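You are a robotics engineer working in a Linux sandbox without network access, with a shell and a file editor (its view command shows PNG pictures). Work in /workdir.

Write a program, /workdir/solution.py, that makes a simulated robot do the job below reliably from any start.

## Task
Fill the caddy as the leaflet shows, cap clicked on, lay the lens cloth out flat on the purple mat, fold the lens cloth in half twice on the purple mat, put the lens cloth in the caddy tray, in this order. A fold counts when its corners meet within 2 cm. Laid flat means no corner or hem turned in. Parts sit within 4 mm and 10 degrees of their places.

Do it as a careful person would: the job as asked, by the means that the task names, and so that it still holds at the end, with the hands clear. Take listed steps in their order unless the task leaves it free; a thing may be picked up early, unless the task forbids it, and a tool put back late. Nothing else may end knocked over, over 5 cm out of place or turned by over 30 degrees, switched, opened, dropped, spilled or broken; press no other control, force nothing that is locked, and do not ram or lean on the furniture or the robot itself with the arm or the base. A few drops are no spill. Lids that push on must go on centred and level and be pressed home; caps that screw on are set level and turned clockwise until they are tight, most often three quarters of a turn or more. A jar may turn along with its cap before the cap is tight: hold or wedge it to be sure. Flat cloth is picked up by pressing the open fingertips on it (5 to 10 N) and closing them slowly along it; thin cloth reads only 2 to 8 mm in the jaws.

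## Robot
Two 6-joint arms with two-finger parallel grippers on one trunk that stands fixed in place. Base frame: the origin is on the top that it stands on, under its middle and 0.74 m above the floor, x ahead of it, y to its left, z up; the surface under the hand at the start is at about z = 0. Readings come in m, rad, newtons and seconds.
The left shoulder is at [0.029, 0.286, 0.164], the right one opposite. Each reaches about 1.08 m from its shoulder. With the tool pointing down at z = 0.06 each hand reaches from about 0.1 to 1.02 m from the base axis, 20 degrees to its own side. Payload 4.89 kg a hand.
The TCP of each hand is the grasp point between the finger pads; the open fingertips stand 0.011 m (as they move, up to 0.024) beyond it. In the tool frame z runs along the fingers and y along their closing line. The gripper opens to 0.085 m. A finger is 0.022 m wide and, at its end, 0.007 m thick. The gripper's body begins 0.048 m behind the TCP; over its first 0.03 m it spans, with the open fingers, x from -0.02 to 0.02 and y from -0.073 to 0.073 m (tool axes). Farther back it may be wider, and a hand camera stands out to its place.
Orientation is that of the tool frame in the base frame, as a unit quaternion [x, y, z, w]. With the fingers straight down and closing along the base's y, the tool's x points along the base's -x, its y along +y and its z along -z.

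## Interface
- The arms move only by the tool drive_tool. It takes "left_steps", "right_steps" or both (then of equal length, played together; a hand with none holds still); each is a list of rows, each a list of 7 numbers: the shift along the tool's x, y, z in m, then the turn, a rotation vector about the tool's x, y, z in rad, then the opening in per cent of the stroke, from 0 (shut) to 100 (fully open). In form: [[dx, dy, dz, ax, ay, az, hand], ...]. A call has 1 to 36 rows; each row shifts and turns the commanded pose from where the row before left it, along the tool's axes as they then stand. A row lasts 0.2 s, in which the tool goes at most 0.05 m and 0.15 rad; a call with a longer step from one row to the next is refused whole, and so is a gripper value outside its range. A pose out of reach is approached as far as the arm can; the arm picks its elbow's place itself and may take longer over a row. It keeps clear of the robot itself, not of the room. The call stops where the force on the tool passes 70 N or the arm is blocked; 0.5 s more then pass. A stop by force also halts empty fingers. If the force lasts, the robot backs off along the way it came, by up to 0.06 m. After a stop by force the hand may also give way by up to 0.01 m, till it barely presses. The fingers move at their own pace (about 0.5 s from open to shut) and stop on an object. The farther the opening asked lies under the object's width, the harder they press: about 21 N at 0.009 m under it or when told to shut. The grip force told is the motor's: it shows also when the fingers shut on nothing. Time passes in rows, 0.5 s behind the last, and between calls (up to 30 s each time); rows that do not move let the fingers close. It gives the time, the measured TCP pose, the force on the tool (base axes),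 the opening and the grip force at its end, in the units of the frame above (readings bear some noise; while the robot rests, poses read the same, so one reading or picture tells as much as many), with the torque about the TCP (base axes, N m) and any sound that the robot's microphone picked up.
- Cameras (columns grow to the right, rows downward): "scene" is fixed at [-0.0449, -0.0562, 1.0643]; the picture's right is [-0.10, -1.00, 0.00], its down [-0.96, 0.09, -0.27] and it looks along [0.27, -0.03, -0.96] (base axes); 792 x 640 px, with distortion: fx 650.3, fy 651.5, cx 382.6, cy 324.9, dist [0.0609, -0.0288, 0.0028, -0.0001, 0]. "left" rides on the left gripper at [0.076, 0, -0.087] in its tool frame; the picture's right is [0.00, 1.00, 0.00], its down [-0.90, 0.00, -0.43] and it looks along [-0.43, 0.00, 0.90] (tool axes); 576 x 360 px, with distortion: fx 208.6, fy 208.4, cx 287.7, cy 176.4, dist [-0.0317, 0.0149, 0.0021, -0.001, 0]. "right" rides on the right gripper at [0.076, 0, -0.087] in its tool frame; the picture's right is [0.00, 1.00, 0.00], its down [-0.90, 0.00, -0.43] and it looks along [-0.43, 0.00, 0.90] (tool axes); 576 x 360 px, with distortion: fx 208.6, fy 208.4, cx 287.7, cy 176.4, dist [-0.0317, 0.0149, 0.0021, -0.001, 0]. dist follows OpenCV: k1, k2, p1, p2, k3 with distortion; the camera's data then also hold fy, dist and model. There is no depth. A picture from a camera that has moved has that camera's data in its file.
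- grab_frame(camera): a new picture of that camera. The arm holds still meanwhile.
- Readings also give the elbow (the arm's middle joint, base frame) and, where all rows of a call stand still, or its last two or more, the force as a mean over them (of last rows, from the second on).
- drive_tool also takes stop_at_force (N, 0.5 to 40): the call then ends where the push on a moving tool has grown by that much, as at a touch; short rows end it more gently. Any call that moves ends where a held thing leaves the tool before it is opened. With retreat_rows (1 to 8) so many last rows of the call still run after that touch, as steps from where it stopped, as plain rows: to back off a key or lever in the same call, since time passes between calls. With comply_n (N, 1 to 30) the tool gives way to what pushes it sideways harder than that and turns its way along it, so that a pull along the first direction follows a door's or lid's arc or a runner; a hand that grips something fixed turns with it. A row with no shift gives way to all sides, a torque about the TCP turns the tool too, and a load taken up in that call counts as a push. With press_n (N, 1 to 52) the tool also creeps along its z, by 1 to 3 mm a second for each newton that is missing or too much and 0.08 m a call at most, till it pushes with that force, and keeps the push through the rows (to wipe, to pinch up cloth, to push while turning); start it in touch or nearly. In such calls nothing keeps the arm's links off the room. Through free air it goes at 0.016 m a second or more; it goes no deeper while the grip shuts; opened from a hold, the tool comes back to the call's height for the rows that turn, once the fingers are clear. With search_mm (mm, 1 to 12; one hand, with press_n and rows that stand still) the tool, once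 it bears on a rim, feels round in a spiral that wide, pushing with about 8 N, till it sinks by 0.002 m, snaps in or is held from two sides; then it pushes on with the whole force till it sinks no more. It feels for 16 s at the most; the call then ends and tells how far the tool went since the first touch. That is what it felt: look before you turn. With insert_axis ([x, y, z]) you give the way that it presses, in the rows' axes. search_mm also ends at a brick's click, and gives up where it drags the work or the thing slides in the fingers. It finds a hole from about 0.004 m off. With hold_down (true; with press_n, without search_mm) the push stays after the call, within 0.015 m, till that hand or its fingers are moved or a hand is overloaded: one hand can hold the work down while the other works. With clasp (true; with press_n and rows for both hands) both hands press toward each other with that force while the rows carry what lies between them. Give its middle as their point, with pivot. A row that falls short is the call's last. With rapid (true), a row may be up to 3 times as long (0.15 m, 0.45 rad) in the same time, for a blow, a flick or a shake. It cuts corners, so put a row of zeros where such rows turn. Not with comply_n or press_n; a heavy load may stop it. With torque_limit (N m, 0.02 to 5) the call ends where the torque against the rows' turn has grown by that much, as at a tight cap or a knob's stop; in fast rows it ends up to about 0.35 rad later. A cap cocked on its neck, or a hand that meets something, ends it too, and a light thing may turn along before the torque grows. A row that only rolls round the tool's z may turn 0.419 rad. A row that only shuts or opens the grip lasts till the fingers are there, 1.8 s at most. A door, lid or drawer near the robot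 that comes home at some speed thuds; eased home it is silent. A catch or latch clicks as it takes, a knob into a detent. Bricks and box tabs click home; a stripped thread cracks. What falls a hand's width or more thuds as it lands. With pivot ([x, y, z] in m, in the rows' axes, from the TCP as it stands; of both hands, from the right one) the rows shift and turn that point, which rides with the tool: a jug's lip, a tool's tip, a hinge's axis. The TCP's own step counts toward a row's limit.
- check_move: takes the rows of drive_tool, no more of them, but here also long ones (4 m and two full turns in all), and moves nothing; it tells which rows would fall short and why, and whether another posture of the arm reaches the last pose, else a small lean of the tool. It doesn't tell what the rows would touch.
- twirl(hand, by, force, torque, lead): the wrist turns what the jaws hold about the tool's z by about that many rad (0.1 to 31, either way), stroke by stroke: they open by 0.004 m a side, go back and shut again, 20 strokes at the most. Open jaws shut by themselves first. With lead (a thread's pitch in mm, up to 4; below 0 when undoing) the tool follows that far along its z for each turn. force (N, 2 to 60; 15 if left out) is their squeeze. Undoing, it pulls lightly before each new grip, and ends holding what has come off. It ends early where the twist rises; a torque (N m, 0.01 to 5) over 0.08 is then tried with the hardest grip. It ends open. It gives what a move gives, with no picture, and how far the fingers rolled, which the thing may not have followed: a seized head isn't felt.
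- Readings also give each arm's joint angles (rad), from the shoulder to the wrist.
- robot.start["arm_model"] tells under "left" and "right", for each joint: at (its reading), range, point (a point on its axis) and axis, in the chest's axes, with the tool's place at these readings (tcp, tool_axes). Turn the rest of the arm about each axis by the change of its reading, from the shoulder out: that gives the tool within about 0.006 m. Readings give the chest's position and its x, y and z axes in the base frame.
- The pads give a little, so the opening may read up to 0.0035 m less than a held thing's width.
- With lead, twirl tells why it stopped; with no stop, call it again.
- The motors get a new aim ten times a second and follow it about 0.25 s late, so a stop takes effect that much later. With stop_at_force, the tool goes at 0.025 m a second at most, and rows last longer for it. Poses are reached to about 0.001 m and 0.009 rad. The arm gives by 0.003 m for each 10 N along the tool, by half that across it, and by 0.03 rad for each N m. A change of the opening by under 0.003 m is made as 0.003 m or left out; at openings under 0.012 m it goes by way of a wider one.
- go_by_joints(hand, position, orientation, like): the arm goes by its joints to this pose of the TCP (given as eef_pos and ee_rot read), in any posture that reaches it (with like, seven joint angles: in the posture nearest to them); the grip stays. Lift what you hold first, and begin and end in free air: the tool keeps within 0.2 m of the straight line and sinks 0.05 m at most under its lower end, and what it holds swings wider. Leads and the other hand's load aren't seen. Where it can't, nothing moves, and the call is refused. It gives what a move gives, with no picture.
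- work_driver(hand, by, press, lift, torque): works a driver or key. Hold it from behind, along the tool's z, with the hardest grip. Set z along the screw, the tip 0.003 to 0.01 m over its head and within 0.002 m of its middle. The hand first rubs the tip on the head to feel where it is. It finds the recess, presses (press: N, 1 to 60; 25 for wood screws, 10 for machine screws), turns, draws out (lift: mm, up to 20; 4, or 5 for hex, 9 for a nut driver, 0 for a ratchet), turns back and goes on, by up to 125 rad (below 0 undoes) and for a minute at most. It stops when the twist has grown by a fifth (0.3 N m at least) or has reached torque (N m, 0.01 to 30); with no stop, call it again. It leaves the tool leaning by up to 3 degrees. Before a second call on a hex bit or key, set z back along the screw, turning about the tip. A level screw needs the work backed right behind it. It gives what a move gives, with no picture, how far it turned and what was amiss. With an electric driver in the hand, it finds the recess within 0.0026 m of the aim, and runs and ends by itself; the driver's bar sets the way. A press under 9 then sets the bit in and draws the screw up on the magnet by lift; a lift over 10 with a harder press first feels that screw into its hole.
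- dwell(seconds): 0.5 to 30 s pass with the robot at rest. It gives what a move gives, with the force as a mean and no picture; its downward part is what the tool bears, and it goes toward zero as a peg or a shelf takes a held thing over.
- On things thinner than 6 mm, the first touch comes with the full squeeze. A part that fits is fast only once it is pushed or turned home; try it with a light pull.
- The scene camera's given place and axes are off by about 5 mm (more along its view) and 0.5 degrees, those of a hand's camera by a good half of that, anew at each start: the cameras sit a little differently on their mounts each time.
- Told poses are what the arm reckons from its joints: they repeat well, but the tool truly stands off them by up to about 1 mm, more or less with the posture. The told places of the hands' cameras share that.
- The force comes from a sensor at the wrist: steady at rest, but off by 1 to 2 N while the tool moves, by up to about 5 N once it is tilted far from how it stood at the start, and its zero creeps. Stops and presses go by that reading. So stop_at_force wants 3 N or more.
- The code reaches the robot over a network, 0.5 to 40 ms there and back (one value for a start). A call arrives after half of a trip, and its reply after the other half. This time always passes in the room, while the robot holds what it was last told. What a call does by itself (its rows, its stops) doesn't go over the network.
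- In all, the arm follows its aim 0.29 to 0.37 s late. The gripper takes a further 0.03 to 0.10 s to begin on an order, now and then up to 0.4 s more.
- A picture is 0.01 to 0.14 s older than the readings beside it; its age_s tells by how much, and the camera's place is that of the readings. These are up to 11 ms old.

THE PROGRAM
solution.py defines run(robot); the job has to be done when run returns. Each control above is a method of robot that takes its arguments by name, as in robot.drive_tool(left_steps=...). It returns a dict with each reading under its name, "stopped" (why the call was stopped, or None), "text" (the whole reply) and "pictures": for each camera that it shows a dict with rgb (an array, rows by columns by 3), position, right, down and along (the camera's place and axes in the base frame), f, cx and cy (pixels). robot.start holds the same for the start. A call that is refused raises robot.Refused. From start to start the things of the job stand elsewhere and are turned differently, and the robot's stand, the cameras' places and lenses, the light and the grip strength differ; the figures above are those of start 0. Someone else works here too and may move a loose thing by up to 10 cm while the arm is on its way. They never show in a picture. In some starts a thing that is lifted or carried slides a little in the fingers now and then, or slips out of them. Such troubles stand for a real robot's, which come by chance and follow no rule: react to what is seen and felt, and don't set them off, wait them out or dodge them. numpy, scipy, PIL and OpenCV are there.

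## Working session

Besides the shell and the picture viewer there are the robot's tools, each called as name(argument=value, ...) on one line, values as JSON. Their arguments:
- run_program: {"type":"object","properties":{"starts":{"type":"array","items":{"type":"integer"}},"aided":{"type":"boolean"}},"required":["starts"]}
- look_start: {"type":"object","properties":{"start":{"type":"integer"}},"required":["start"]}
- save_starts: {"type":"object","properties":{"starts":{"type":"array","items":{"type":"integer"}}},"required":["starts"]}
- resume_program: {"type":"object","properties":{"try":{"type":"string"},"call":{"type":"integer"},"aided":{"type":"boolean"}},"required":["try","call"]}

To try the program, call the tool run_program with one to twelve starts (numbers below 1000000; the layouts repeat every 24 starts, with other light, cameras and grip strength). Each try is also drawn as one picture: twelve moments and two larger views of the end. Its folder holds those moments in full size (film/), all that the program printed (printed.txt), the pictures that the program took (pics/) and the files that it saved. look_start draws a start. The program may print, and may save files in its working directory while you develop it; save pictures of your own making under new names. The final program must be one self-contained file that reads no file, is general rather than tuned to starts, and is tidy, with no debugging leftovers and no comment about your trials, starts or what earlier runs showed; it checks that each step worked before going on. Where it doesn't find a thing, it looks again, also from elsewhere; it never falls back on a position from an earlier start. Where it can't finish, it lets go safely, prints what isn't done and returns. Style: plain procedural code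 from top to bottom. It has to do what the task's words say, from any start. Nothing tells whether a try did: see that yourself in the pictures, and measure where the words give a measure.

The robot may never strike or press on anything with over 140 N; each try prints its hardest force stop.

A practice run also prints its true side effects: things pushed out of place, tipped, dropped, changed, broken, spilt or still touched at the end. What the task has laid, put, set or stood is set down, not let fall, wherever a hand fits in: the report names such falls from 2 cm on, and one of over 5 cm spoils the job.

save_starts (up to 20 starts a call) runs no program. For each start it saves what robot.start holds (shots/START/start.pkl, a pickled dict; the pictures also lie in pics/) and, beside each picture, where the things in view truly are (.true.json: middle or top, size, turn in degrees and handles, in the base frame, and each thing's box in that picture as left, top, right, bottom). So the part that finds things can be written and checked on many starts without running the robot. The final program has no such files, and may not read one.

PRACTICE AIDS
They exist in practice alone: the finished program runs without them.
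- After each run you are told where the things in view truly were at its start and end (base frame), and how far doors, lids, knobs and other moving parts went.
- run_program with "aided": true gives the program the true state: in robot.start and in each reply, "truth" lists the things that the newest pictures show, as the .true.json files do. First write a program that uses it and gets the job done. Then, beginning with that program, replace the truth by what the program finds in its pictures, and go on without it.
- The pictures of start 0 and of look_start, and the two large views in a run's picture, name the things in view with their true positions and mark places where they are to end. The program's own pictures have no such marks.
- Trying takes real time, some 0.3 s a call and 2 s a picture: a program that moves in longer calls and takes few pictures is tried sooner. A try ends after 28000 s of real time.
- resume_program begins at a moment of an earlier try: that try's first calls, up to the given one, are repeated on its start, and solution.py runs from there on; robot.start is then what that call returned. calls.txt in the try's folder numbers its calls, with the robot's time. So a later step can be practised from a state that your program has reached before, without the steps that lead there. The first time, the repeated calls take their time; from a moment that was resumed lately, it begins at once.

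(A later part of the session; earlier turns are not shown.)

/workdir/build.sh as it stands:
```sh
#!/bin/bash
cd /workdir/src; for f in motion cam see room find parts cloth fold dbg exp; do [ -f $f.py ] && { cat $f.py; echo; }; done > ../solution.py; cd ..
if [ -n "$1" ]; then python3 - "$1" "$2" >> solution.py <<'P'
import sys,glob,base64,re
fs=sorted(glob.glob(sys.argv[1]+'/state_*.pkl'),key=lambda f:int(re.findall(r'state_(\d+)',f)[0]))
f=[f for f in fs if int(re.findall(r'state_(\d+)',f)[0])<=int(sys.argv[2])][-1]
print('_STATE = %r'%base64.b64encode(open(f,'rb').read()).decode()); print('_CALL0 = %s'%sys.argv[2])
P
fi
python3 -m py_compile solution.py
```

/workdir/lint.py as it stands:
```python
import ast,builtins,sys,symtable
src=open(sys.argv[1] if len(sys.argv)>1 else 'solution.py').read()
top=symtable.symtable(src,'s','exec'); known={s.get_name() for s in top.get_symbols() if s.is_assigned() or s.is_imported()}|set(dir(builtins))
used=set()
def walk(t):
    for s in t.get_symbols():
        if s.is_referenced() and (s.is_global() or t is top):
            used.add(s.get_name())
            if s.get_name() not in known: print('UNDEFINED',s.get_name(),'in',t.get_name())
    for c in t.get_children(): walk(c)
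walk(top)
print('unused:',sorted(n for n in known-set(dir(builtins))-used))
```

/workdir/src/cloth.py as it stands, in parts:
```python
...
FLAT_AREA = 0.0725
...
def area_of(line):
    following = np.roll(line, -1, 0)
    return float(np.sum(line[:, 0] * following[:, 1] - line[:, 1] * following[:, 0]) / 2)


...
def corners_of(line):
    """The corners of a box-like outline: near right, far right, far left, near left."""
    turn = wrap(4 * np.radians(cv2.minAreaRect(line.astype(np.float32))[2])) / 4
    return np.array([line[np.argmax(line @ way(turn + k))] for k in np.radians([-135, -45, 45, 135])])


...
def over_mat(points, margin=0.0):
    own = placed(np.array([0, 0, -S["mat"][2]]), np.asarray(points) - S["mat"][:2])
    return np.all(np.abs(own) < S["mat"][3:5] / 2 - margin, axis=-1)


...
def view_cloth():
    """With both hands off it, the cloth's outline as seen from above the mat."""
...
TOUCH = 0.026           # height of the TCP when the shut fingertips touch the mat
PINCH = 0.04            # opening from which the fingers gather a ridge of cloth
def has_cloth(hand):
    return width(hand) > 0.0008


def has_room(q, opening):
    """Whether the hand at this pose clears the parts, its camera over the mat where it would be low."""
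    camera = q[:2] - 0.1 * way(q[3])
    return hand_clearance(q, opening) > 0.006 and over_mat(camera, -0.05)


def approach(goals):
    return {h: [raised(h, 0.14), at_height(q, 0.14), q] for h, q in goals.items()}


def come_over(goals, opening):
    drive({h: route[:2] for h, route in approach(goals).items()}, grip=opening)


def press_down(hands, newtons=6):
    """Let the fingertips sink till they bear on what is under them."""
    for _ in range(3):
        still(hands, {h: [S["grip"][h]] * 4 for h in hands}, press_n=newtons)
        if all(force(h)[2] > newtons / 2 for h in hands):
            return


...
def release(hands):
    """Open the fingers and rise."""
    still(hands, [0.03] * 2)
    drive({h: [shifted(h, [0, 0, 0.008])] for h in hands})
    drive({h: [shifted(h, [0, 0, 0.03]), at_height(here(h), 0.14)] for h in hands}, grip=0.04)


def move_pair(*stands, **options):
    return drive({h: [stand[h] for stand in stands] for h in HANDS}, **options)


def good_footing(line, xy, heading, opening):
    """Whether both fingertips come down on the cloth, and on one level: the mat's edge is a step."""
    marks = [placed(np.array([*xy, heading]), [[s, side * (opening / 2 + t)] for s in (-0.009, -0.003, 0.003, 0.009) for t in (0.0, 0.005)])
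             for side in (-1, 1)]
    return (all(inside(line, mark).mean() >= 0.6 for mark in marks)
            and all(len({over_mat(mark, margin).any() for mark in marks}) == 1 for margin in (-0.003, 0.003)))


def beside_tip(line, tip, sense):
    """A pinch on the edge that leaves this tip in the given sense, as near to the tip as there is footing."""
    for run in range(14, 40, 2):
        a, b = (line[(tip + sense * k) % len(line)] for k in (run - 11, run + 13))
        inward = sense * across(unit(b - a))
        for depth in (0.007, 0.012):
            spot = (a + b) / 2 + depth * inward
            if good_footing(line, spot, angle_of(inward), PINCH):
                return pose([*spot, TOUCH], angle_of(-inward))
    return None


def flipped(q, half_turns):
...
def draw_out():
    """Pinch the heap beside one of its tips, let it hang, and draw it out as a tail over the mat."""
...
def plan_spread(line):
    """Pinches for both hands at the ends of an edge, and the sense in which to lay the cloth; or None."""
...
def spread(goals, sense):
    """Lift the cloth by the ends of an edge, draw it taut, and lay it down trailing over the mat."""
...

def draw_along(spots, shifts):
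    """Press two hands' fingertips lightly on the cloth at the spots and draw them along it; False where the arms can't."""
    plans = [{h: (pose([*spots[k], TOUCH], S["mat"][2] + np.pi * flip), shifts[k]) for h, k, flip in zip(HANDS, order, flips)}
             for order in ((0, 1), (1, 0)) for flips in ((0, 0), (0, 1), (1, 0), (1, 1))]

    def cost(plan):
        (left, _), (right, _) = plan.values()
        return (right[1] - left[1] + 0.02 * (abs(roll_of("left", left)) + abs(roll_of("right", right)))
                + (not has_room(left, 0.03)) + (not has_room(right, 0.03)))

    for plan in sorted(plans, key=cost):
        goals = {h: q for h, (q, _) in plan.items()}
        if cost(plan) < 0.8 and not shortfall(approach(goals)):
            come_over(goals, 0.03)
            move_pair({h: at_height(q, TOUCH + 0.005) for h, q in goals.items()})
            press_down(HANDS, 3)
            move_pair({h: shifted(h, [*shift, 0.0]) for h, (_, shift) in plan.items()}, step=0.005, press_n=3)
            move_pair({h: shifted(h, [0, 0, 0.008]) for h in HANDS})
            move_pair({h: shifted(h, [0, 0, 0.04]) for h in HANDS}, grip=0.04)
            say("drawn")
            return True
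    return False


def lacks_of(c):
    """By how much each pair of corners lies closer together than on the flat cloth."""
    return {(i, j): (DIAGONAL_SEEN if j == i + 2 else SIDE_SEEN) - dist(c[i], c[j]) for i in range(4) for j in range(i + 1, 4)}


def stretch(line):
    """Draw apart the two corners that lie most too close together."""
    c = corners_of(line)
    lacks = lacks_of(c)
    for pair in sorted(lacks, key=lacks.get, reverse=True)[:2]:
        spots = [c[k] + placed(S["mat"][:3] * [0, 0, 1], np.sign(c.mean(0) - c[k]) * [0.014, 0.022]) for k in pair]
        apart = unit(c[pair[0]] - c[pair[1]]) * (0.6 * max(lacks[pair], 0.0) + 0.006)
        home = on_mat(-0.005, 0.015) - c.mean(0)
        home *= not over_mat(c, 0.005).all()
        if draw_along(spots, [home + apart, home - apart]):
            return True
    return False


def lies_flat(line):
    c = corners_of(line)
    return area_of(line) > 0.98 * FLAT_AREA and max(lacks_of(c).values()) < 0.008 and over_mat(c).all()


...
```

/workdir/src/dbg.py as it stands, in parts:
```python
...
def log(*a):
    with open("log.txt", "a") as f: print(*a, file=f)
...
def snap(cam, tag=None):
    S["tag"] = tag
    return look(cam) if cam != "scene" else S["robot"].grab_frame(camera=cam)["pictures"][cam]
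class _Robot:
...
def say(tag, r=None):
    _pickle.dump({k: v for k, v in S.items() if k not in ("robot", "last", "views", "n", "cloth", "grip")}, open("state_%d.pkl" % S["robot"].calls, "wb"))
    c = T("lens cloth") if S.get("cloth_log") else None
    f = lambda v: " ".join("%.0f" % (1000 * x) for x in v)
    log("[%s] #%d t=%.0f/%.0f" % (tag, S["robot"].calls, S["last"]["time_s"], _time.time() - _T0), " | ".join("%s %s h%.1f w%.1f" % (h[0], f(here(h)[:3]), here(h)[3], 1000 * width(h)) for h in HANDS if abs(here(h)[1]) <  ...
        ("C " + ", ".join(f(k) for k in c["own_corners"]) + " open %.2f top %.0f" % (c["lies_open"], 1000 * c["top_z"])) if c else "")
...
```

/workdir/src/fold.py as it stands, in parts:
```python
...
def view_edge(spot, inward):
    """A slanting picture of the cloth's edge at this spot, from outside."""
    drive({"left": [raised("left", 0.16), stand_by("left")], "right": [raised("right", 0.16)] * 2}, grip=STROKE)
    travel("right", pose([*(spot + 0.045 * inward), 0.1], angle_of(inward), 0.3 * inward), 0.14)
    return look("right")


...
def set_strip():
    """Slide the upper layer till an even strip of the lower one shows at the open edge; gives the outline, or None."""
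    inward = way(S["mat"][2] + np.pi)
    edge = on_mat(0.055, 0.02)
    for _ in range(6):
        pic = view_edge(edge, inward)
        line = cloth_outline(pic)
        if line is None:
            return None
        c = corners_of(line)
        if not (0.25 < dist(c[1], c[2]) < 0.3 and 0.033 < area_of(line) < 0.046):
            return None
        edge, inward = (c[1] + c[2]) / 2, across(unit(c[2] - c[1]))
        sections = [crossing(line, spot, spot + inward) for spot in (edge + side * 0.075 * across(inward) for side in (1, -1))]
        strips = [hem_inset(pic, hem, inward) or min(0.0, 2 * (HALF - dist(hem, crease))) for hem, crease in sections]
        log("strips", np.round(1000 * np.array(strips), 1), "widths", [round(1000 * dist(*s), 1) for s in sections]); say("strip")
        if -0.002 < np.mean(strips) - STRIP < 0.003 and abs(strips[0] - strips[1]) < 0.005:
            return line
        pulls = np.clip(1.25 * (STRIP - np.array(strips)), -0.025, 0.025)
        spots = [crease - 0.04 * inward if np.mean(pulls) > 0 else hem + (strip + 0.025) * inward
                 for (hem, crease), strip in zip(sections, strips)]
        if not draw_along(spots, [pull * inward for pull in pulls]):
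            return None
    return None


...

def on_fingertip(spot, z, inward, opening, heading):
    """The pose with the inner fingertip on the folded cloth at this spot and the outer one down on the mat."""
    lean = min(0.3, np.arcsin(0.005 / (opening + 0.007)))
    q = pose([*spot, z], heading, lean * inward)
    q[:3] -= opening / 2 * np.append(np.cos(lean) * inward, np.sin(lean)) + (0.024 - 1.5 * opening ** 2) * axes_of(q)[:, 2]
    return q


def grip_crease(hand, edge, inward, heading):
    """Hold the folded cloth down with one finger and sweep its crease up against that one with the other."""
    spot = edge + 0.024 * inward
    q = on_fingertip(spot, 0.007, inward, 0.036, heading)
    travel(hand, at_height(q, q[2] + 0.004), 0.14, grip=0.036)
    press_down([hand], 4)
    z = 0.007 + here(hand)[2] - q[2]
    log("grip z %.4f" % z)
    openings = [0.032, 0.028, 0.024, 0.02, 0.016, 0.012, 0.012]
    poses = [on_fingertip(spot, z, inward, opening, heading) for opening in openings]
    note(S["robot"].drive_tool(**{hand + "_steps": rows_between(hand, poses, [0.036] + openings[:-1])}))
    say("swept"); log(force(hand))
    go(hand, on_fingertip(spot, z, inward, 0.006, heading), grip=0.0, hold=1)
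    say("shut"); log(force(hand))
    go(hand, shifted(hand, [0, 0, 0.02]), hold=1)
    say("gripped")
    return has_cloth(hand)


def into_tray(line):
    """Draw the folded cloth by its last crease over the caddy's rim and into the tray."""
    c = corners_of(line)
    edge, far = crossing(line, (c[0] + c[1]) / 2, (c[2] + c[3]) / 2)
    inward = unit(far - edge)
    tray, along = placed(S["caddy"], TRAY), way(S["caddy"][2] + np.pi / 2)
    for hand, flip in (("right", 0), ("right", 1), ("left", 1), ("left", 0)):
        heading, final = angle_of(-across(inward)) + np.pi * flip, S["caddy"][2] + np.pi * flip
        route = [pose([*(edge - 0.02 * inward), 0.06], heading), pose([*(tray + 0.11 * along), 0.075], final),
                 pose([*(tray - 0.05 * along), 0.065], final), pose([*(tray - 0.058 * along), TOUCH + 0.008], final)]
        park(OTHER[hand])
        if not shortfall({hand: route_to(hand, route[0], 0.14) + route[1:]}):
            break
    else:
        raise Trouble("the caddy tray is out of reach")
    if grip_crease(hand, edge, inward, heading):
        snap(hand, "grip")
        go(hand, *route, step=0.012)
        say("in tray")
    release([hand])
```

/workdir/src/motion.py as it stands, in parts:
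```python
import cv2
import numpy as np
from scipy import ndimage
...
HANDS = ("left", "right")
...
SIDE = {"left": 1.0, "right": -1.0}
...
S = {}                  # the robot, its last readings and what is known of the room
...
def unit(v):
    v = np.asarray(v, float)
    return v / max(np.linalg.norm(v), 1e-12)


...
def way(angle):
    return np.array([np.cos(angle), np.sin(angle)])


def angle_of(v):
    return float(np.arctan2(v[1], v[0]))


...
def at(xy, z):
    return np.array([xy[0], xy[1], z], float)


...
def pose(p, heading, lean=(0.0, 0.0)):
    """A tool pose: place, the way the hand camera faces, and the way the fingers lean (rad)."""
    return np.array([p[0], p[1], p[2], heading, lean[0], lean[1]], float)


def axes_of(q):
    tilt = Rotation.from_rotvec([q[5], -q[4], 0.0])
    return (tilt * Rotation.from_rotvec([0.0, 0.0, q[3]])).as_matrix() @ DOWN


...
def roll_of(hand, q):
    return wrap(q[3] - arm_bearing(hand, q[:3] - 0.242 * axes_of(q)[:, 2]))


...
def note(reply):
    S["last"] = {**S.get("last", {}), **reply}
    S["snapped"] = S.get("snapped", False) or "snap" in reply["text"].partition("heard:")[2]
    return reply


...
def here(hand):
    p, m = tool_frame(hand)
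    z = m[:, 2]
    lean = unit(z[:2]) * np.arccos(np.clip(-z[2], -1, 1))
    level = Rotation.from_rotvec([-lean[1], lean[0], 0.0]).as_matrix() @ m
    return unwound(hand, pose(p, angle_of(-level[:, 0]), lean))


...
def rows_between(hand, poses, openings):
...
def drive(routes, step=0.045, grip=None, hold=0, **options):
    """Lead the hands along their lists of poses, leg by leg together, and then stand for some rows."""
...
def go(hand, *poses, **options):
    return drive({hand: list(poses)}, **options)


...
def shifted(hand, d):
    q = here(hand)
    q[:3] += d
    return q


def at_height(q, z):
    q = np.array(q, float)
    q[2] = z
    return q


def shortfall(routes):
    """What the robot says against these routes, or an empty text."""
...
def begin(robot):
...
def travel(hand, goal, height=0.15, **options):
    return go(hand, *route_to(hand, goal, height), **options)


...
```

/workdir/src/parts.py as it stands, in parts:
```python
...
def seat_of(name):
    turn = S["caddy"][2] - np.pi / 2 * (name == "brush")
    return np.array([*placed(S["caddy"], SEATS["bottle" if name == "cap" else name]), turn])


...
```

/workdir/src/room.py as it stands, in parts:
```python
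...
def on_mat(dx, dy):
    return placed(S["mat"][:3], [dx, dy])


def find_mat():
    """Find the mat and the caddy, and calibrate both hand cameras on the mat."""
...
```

View /workdir/view/a.png

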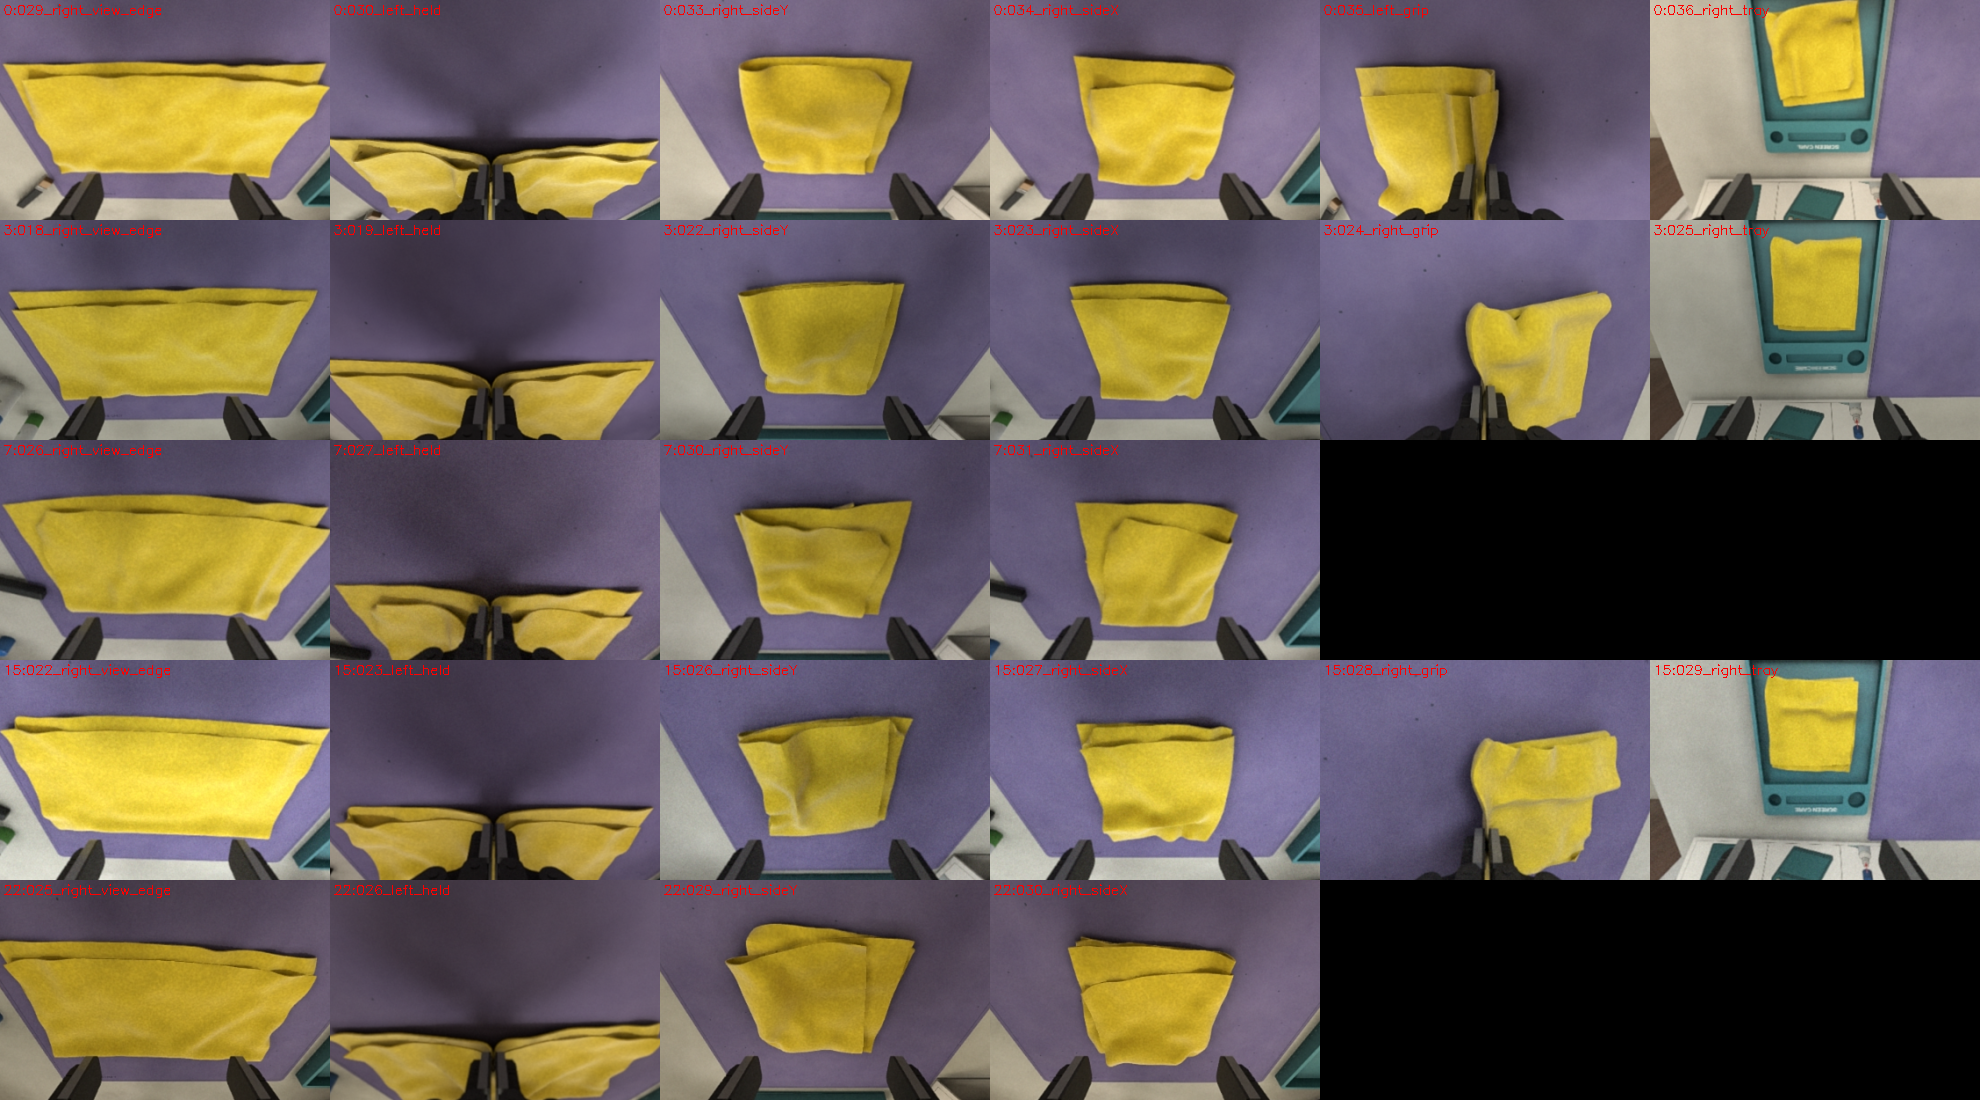

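```bash
cd /workdir && python3 - <<'E'
s=open('src/cloth.py').read()
s=s.replace('''def move_pair(*stands, **options):
    return drive({h: [stand[h] for stand in stands] for h in HANDS}, **options)
''','''def move_pair(*stands, **options):
    """Lead both hands through the stands; if the cloth leaves one of them, they still go on to the last."""
    reply = drive({h: [stand[h] for stand in stands] for h in HANDS}, **options)
    if "left the tool" in (reply["stopped"] or "") and "stop_at_force" not in options:
        reply = drive({h: [stands[-1][h]] for h in HANDS}, **options)
    return reply


def play(tracks, openings, **options):
    """Lead the hands through their poses, one to a row, while the fingers follow the openings."""
    S["grip"].update({h: openings[-1] for h in tracks})
    return note(S["robot"].drive_tool(**{h + "_steps": rows_between(h, t, openings) for h, t in tracks.items()}, **options))


def on_fingertip(point, heading, inward, lean, opening, offset):
    """The pose, fingers leaning inward, that has this point at the fingertips, offset inward from their middle."""
    q = pose(point, heading, lean * inward)
    q[:3] -= offset * np.append(np.cos(lean) * inward, np.sin(lean)) + (0.024 - 1.5 * opening ** 2) * axes_of(q)[:, 2]
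    return q


def on_outer_finger(point, heading, inward, lean, opening):
    return on_fingertip(point, heading, inward, lean, opening, -opening / 2 - 0.007)
''')
a=s.index('def stretch(line)'); b=s.index('def lies_flat')
s=s[:a]+'''def stretch(line):
    """Draw apart, each under one fingertip, the two corners that lie most too close together."""
    c = corners_of(line)
    lacks = lacks_of(c)
    for pair in sorted(lacks, key=lacks.get, reverse=True)[:2]:
        u = unit(c[pair[1]] - c[pair[0]])
        ends = [(c[k] + 0.016 * unit(c.mean(0) - c[k]), inward) for k, inward in zip(pair, (u, -u))]
        plans = [{h: (on_outer_finger(at(spot, 0.004), angle_of(inward) + turn, inward, 0.12, PINCH), inward)
                  for h, (spot, inward), turn in zip(HANDS, order, turns)}
                 for order in (ends, ends[::-1]) for turns in product((-np.pi / 2, np.pi / 2), repeat=2)]
        home = (on_mat(-0.005, 0.015) - c.mean(0)) * (not over_mat(c, 0.005).all())
        if draw_along([{h: (q, home - (0.6 * max(lacks[pair], 0.0) + 0.005) * inward) for h, (q, inward) in plan.items()} for plan in plans],
                      PINCH, S["variant_n"]):
            return True
    return False


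'''+s[b:]
a=s.index('def draw_along'); b=s.index('def lacks_of')
s=s[:a]+'''def draw_along(plans, opening, newtons):
    """Press the fingertips on the cloth and draw them along it, by the handiest of these plans; False if none is possible.

    A plan gives each hand's pose and shift."""
    def cost(plan):
        (left, _), (right, _) = plan["left"], plan["right"]
        return (right[1] - left[1] + 0.02 * (abs(roll_of("left", left)) + abs(roll_of("right", right)))
                + (not has_room(left, opening)) + (not has_room(right, opening)))

    for plan in sorted(plans, key=cost):
        goals = {h: q for h, (q, _) in plan.items()}
        if cost(plan) < 0.8 and not shortfall(approach(goals)):
            come_over(goals, opening)
            move_pair({h: at_height(q, q[2] + 0.004) for h, q in goals.items()})
            press_down(HANDS, newtons)
            move_pair({h: shifted(h, [*shift, 0.0]) for h, (_, shift) in plan.items()}, step=0.004, press_n=newtons)
            move_pair({h: shifted(h, [0, 0, 0.008]) for h in HANDS}, {h: shifted(h, [0, 0, 0.05]) for h in HANDS})
            say("drawn")
            return True
    return False


'''+s[b:]
open('src/cloth.py','w').write(s)
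s=open('src/fold.py').read()
s=s.replace('''        if not draw_along(spots, [pull * inward for pull in pulls]):
''','''        plan = {h: (pose([*spot, TOUCH + 0.002], angle_of(-inward)), pull * inward) for h, spot, pull in zip(("right", "left"), spots, pulls)}
        if not draw_along([plan], 0.03, 3):
''')
a=s.index('def on_fingertip'); b=s.index('def into_tray')
s=s[:a]+'''def grip_crease(hand, edge, inward, heading):
    """Hold the folded cloth down with one finger and sweep its crease up against that one with the other."""
    def stand(z, opening):
        lean = min(0.3, np.arcsin(0.005 / (opening + 0.007)))
        return on_fingertip(at(edge + 0.024 * inward, z), heading, inward, lean, opening, opening / 2)

    travel(hand, stand(0.011, 0.036), 0.14, grip=0.036)
    press_down([hand], 4)
    z = here(hand)[2] - stand(0.0, 0.036)[2]
    openings = [0.036, 0.032, 0.028, 0.024, 0.02, 0.016, 0.012, 0.012]
    play({hand: [stand(z, opening) for opening in openings[1:]]}, openings[:-1])
    go(hand, stand(z, 0.006), grip=0.0, hold=1)
    go(hand, shifted(hand, [0, 0, 0.02]), hold=1)
    say("gripped")
    return has_cloth(hand)


'''+s[s.index('def into_tray'):]
open('src/fold.py','w').write(s)
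s=open('src/motion.py').read()
if 'product' not in s: s=s.replace('import cv2\n','from itertools import product\n\nimport cv2\n')
open('src/motion.py','w').write(s)
E
cat > src/exp.py <<'E'
VARS = [("flat6", 0.0, 6, 0.03), ("tilt6", 0.15, 6, 0.03), ("tilt9", 0.15, 9, 0.03), ("plain", 0, 0, 0.03), ("tilt4near", 0.2, 4, 0.016)]


def lay_variant(stand, start, span, sense, y):
    name, lean, newtons, closer = VARS[S["variant"]]
    end = on_mat(0.125 * sense, y)
    move_pair(stand(start, 0.28, span), stand(on_mat(0.075 * sense, y), 0.075, span), stand(end, 0.055, span), step=0.025)
    move_pair(stand(end, 0.047, span), stand(end, TOUCH + 0.003, span - closer), step=0.008)
    snap("left", "k2"); snap("right", "k2"); say("laid")
    if name != "plain":
        press_down(HANDS, 3)
        openings = [0.012] * 2 + list(np.arange(0.016, 0.057, 0.004))
        tracks = {}
        for h in HANDS:
            q, inward = here(h), -SIDE[h] * way(S["mat"][2] + np.pi / 2)
            out = [0.012, 0.013] + list(np.linspace(0.018, 0.047 + closer / 2, len(openings) - 2))
            tracks[h] = [on_outer_finger(at(q[:2] - o * inward, q[2] - 0.024), q[3], inward, lean * min(1, (k + 1) / 2), w) for k, (o, w) in enumerate(zip(out, openings))]
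        play(tracks, [openings[0]] + openings[:-1], press_n=newtons)
        snap("left", "k4"); snap("right", "k4"); say("stroked")
        move_pair({h: shifted(h, [0, 0, 0.008]) for h in HANDS}, {h: shifted(h, [0, 0, 0.05]) for h in HANDS})
    else:
        release(HANDS)


def run(robot):
    begin(_Robot(robot))
    S["missed"] = []
    try:
        find_mat()
        S["parts"] = {n: seat_of(n) for n in ("bottle", "tube")}; S["cloth_log"] = True
        S["variant"] = int(1e4 * abs(S["mat"][2]) * 7) % len(VARS); S["variant_n"] = 6
        draw_out()
        line = view_cloth()
        while S["last"]["time_s"] < 480:
            plan = plan_spread(line) if line is not None and over_mat(line).mean() > 0.5 else None
            if plan is None:
                draw_out(); line = view_cloth(); continue
            neat = area_of(line) > 0.75 * FLAT_AREA
            log("VARIANT", VARS[S["variant"]][0], neat)
            spread(*plan)
            line = view_cloth()
            if line is None: continue
            if neat and (VARS[S["variant"]][0] == "plain" or area_of(line) > 0.9 * FLAT_AREA) and not lies_flat(line):
                stretch(line); line = view_cloth()
            if area_of(line) > 0.96 * FLAT_AREA and max(lacks_of(corners_of(line)).values()) < 0.013:
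                c = corners_of(line)
                S["tag"] = "far"; view_edge((c[1] + c[2]) / 2, way(S["mat"][2] + np.pi))
                S["tag"] = "near"; view_edge((c[0] + c[3]) / 2, way(S["mat"][2]))
                go("right", pose([*S["mat"][:2], 0.16], 0.0))
            S["variant"] = (S["variant"] + neat) % len(VARS)
    except Trouble as e:
        log("TROUBLE", e); print("TROUBLE", e)
    say("end")
E
./build.sh; python3 lint.py; grep -n "def grip_crease" -A16 src/fold.py | head -5
```

```text
UNDEFINED _STATE in restore
UNDEFINED _CALL0 in restore
unused: ['UP', 'fill_caddy', 'first_fold', 'into_tray', 'lay_flat', 'on_level', 'restore', 'run', 'second_fold', 'set_strip', 'spread_of']
121:def grip_crease(hand, edge, inward, heading):
122-    """Hold the folded cloth down with one finger and sweep its crease up against that one with the other."""
123-    def stand(z, opening):
124-        lean = min(0.3, np.arcsin(0.005 / (opening + 0.007)))
125-        return on_fingertip(at(edge + 0.024 * inward, z), heading, inward, lean, opening, opening / 2)
```

```bash
cd /workdir && cat src/exp.py && wc -l src/*.py && python3 lint.py
```

```text
VARS = [("flat6", 0.0, 6, 0.03), ("tilt6", 0.15, 6, 0.03), ("tilt9", 0.15, 9, 0.03), ("plain", 0, 0, 0.03), ("tilt4near", 0.2, 4, 0.016)]


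def lay_variant(stand, start, span, sense, y):
    name, lean, newtons, closer = VARS[S["variant"]]
    end = on_mat(0.125 * sense, y)
    move_pair(stand(start, 0.28, span), stand(on_mat(0.075 * sense, y), 0.075, span), stand(end, 0.055, span), step=0.025)
    move_pair(stand(end, 0.047, span), stand(end, TOUCH + 0.003, span - closer), step=0.008)
    snap("left", "k2"); snap("right", "k2"); say("laid")
    if name != "plain":
        press_down(HANDS, 3)
        openings = [0.012] * 2 + list(np.arange(0.016, 0.057, 0.004))
        tracks = {}
        for h in HANDS:
            q, inward = here(h), -SIDE[h] * way(S["mat"][2] + np.pi / 2)
            out = [0.012, 0.013] + list(np.linspace(0.018, 0.047 + closer / 2, len(openings) - 2))
            tracks[h] = [on_outer_finger(at(q[:2] - o * inward, q[2] - 0.024), q[3], inward, lean * min(1, (k + 1) / 2), w) for k, (o, w) in enumerate(zip(out, openings))]
        play(tracks, [openings[0]] + openings[:-1], press_n=newtons)
        snap("left", "k4"); snap("right", "k4"); say("stroked")
        move_pair({h: shifted(h, [0, 0, 0.008]) for h in HANDS}, {h: shifted(h, [0, 0, 0.05]) for h in HANDS})
    else:
        release(HANDS)


def run(robot):
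    begin(_Robot(robot))
    S["missed"] = []
    try:
        find_mat()
        S["parts"] = {n: seat_of(n) for n in ("bottle", "tube")}; S["cloth_log"] = True
        S["variant"] = int(1e4 * abs(S["mat"][2]) * 7) % len(VARS); S["variant_n"] = 6
        draw_out()
        line = view_cloth()
        while S["last"]["time_s"] < 480:
            plan = plan_spread(line) if line is not None and over_mat(line).mean() > 0.5 else None
            if plan is None:
                draw_out(); line = view_cloth(); continue
            neat = area_of(line) > 0.75 * FLAT_AREA
            log("VARIANT", VARS[S["variant"]][0], neat)
            spread(*plan)
            line = view_cloth()
            if line is None: continue
            if neat and (VARS[S["variant"]][0] == "plain" or area_of(line) > 0.9 * FLAT_AREA) and not lies_flat(line):
                stretch(line); line = view_cloth()
            if area_of(line) > 0.96 * FLAT_AREA and max(lacks_of(corners_of(line)).values()) < 0.013:
                c = corners_of(line)
                S["tag"] = "far"; view_edge((c[1] + c[2]) / 2, way(S["mat"][2] + np.pi))
                S["tag"] = "near"; view_edge((c[0] + c[3]) / 2, way(S["mat"][2]))
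                go("right", pose([*S["mat"][:2], 0.16], 0.0))
            S["variant"] = (S["variant"] + neat) % len(VARS)
    except Trouble as e:
        log("TROUBLE", e); print("TROUBLE", e)
    say("end")
   52 src/cam.py
  354 src/cloth.py
   63 src/dbg.py
   53 src/exp.py
  144 src/find.py
  157 src/fold.py
   46 src/head.py
  242 src/motion.py
  252 src/parts.py
  146 src/room.py
  111 src/see.py
 1620 total
UNDEFINED _STATE in restore
UNDEFINED _CALL0 in restore
unused: ['UP', 'fill_caddy', 'first_fold', 'into_tray', 'lay_flat', 'on_level', 'restore', 'run', 'second_fold', 'set_strip', 'spread_of']
```

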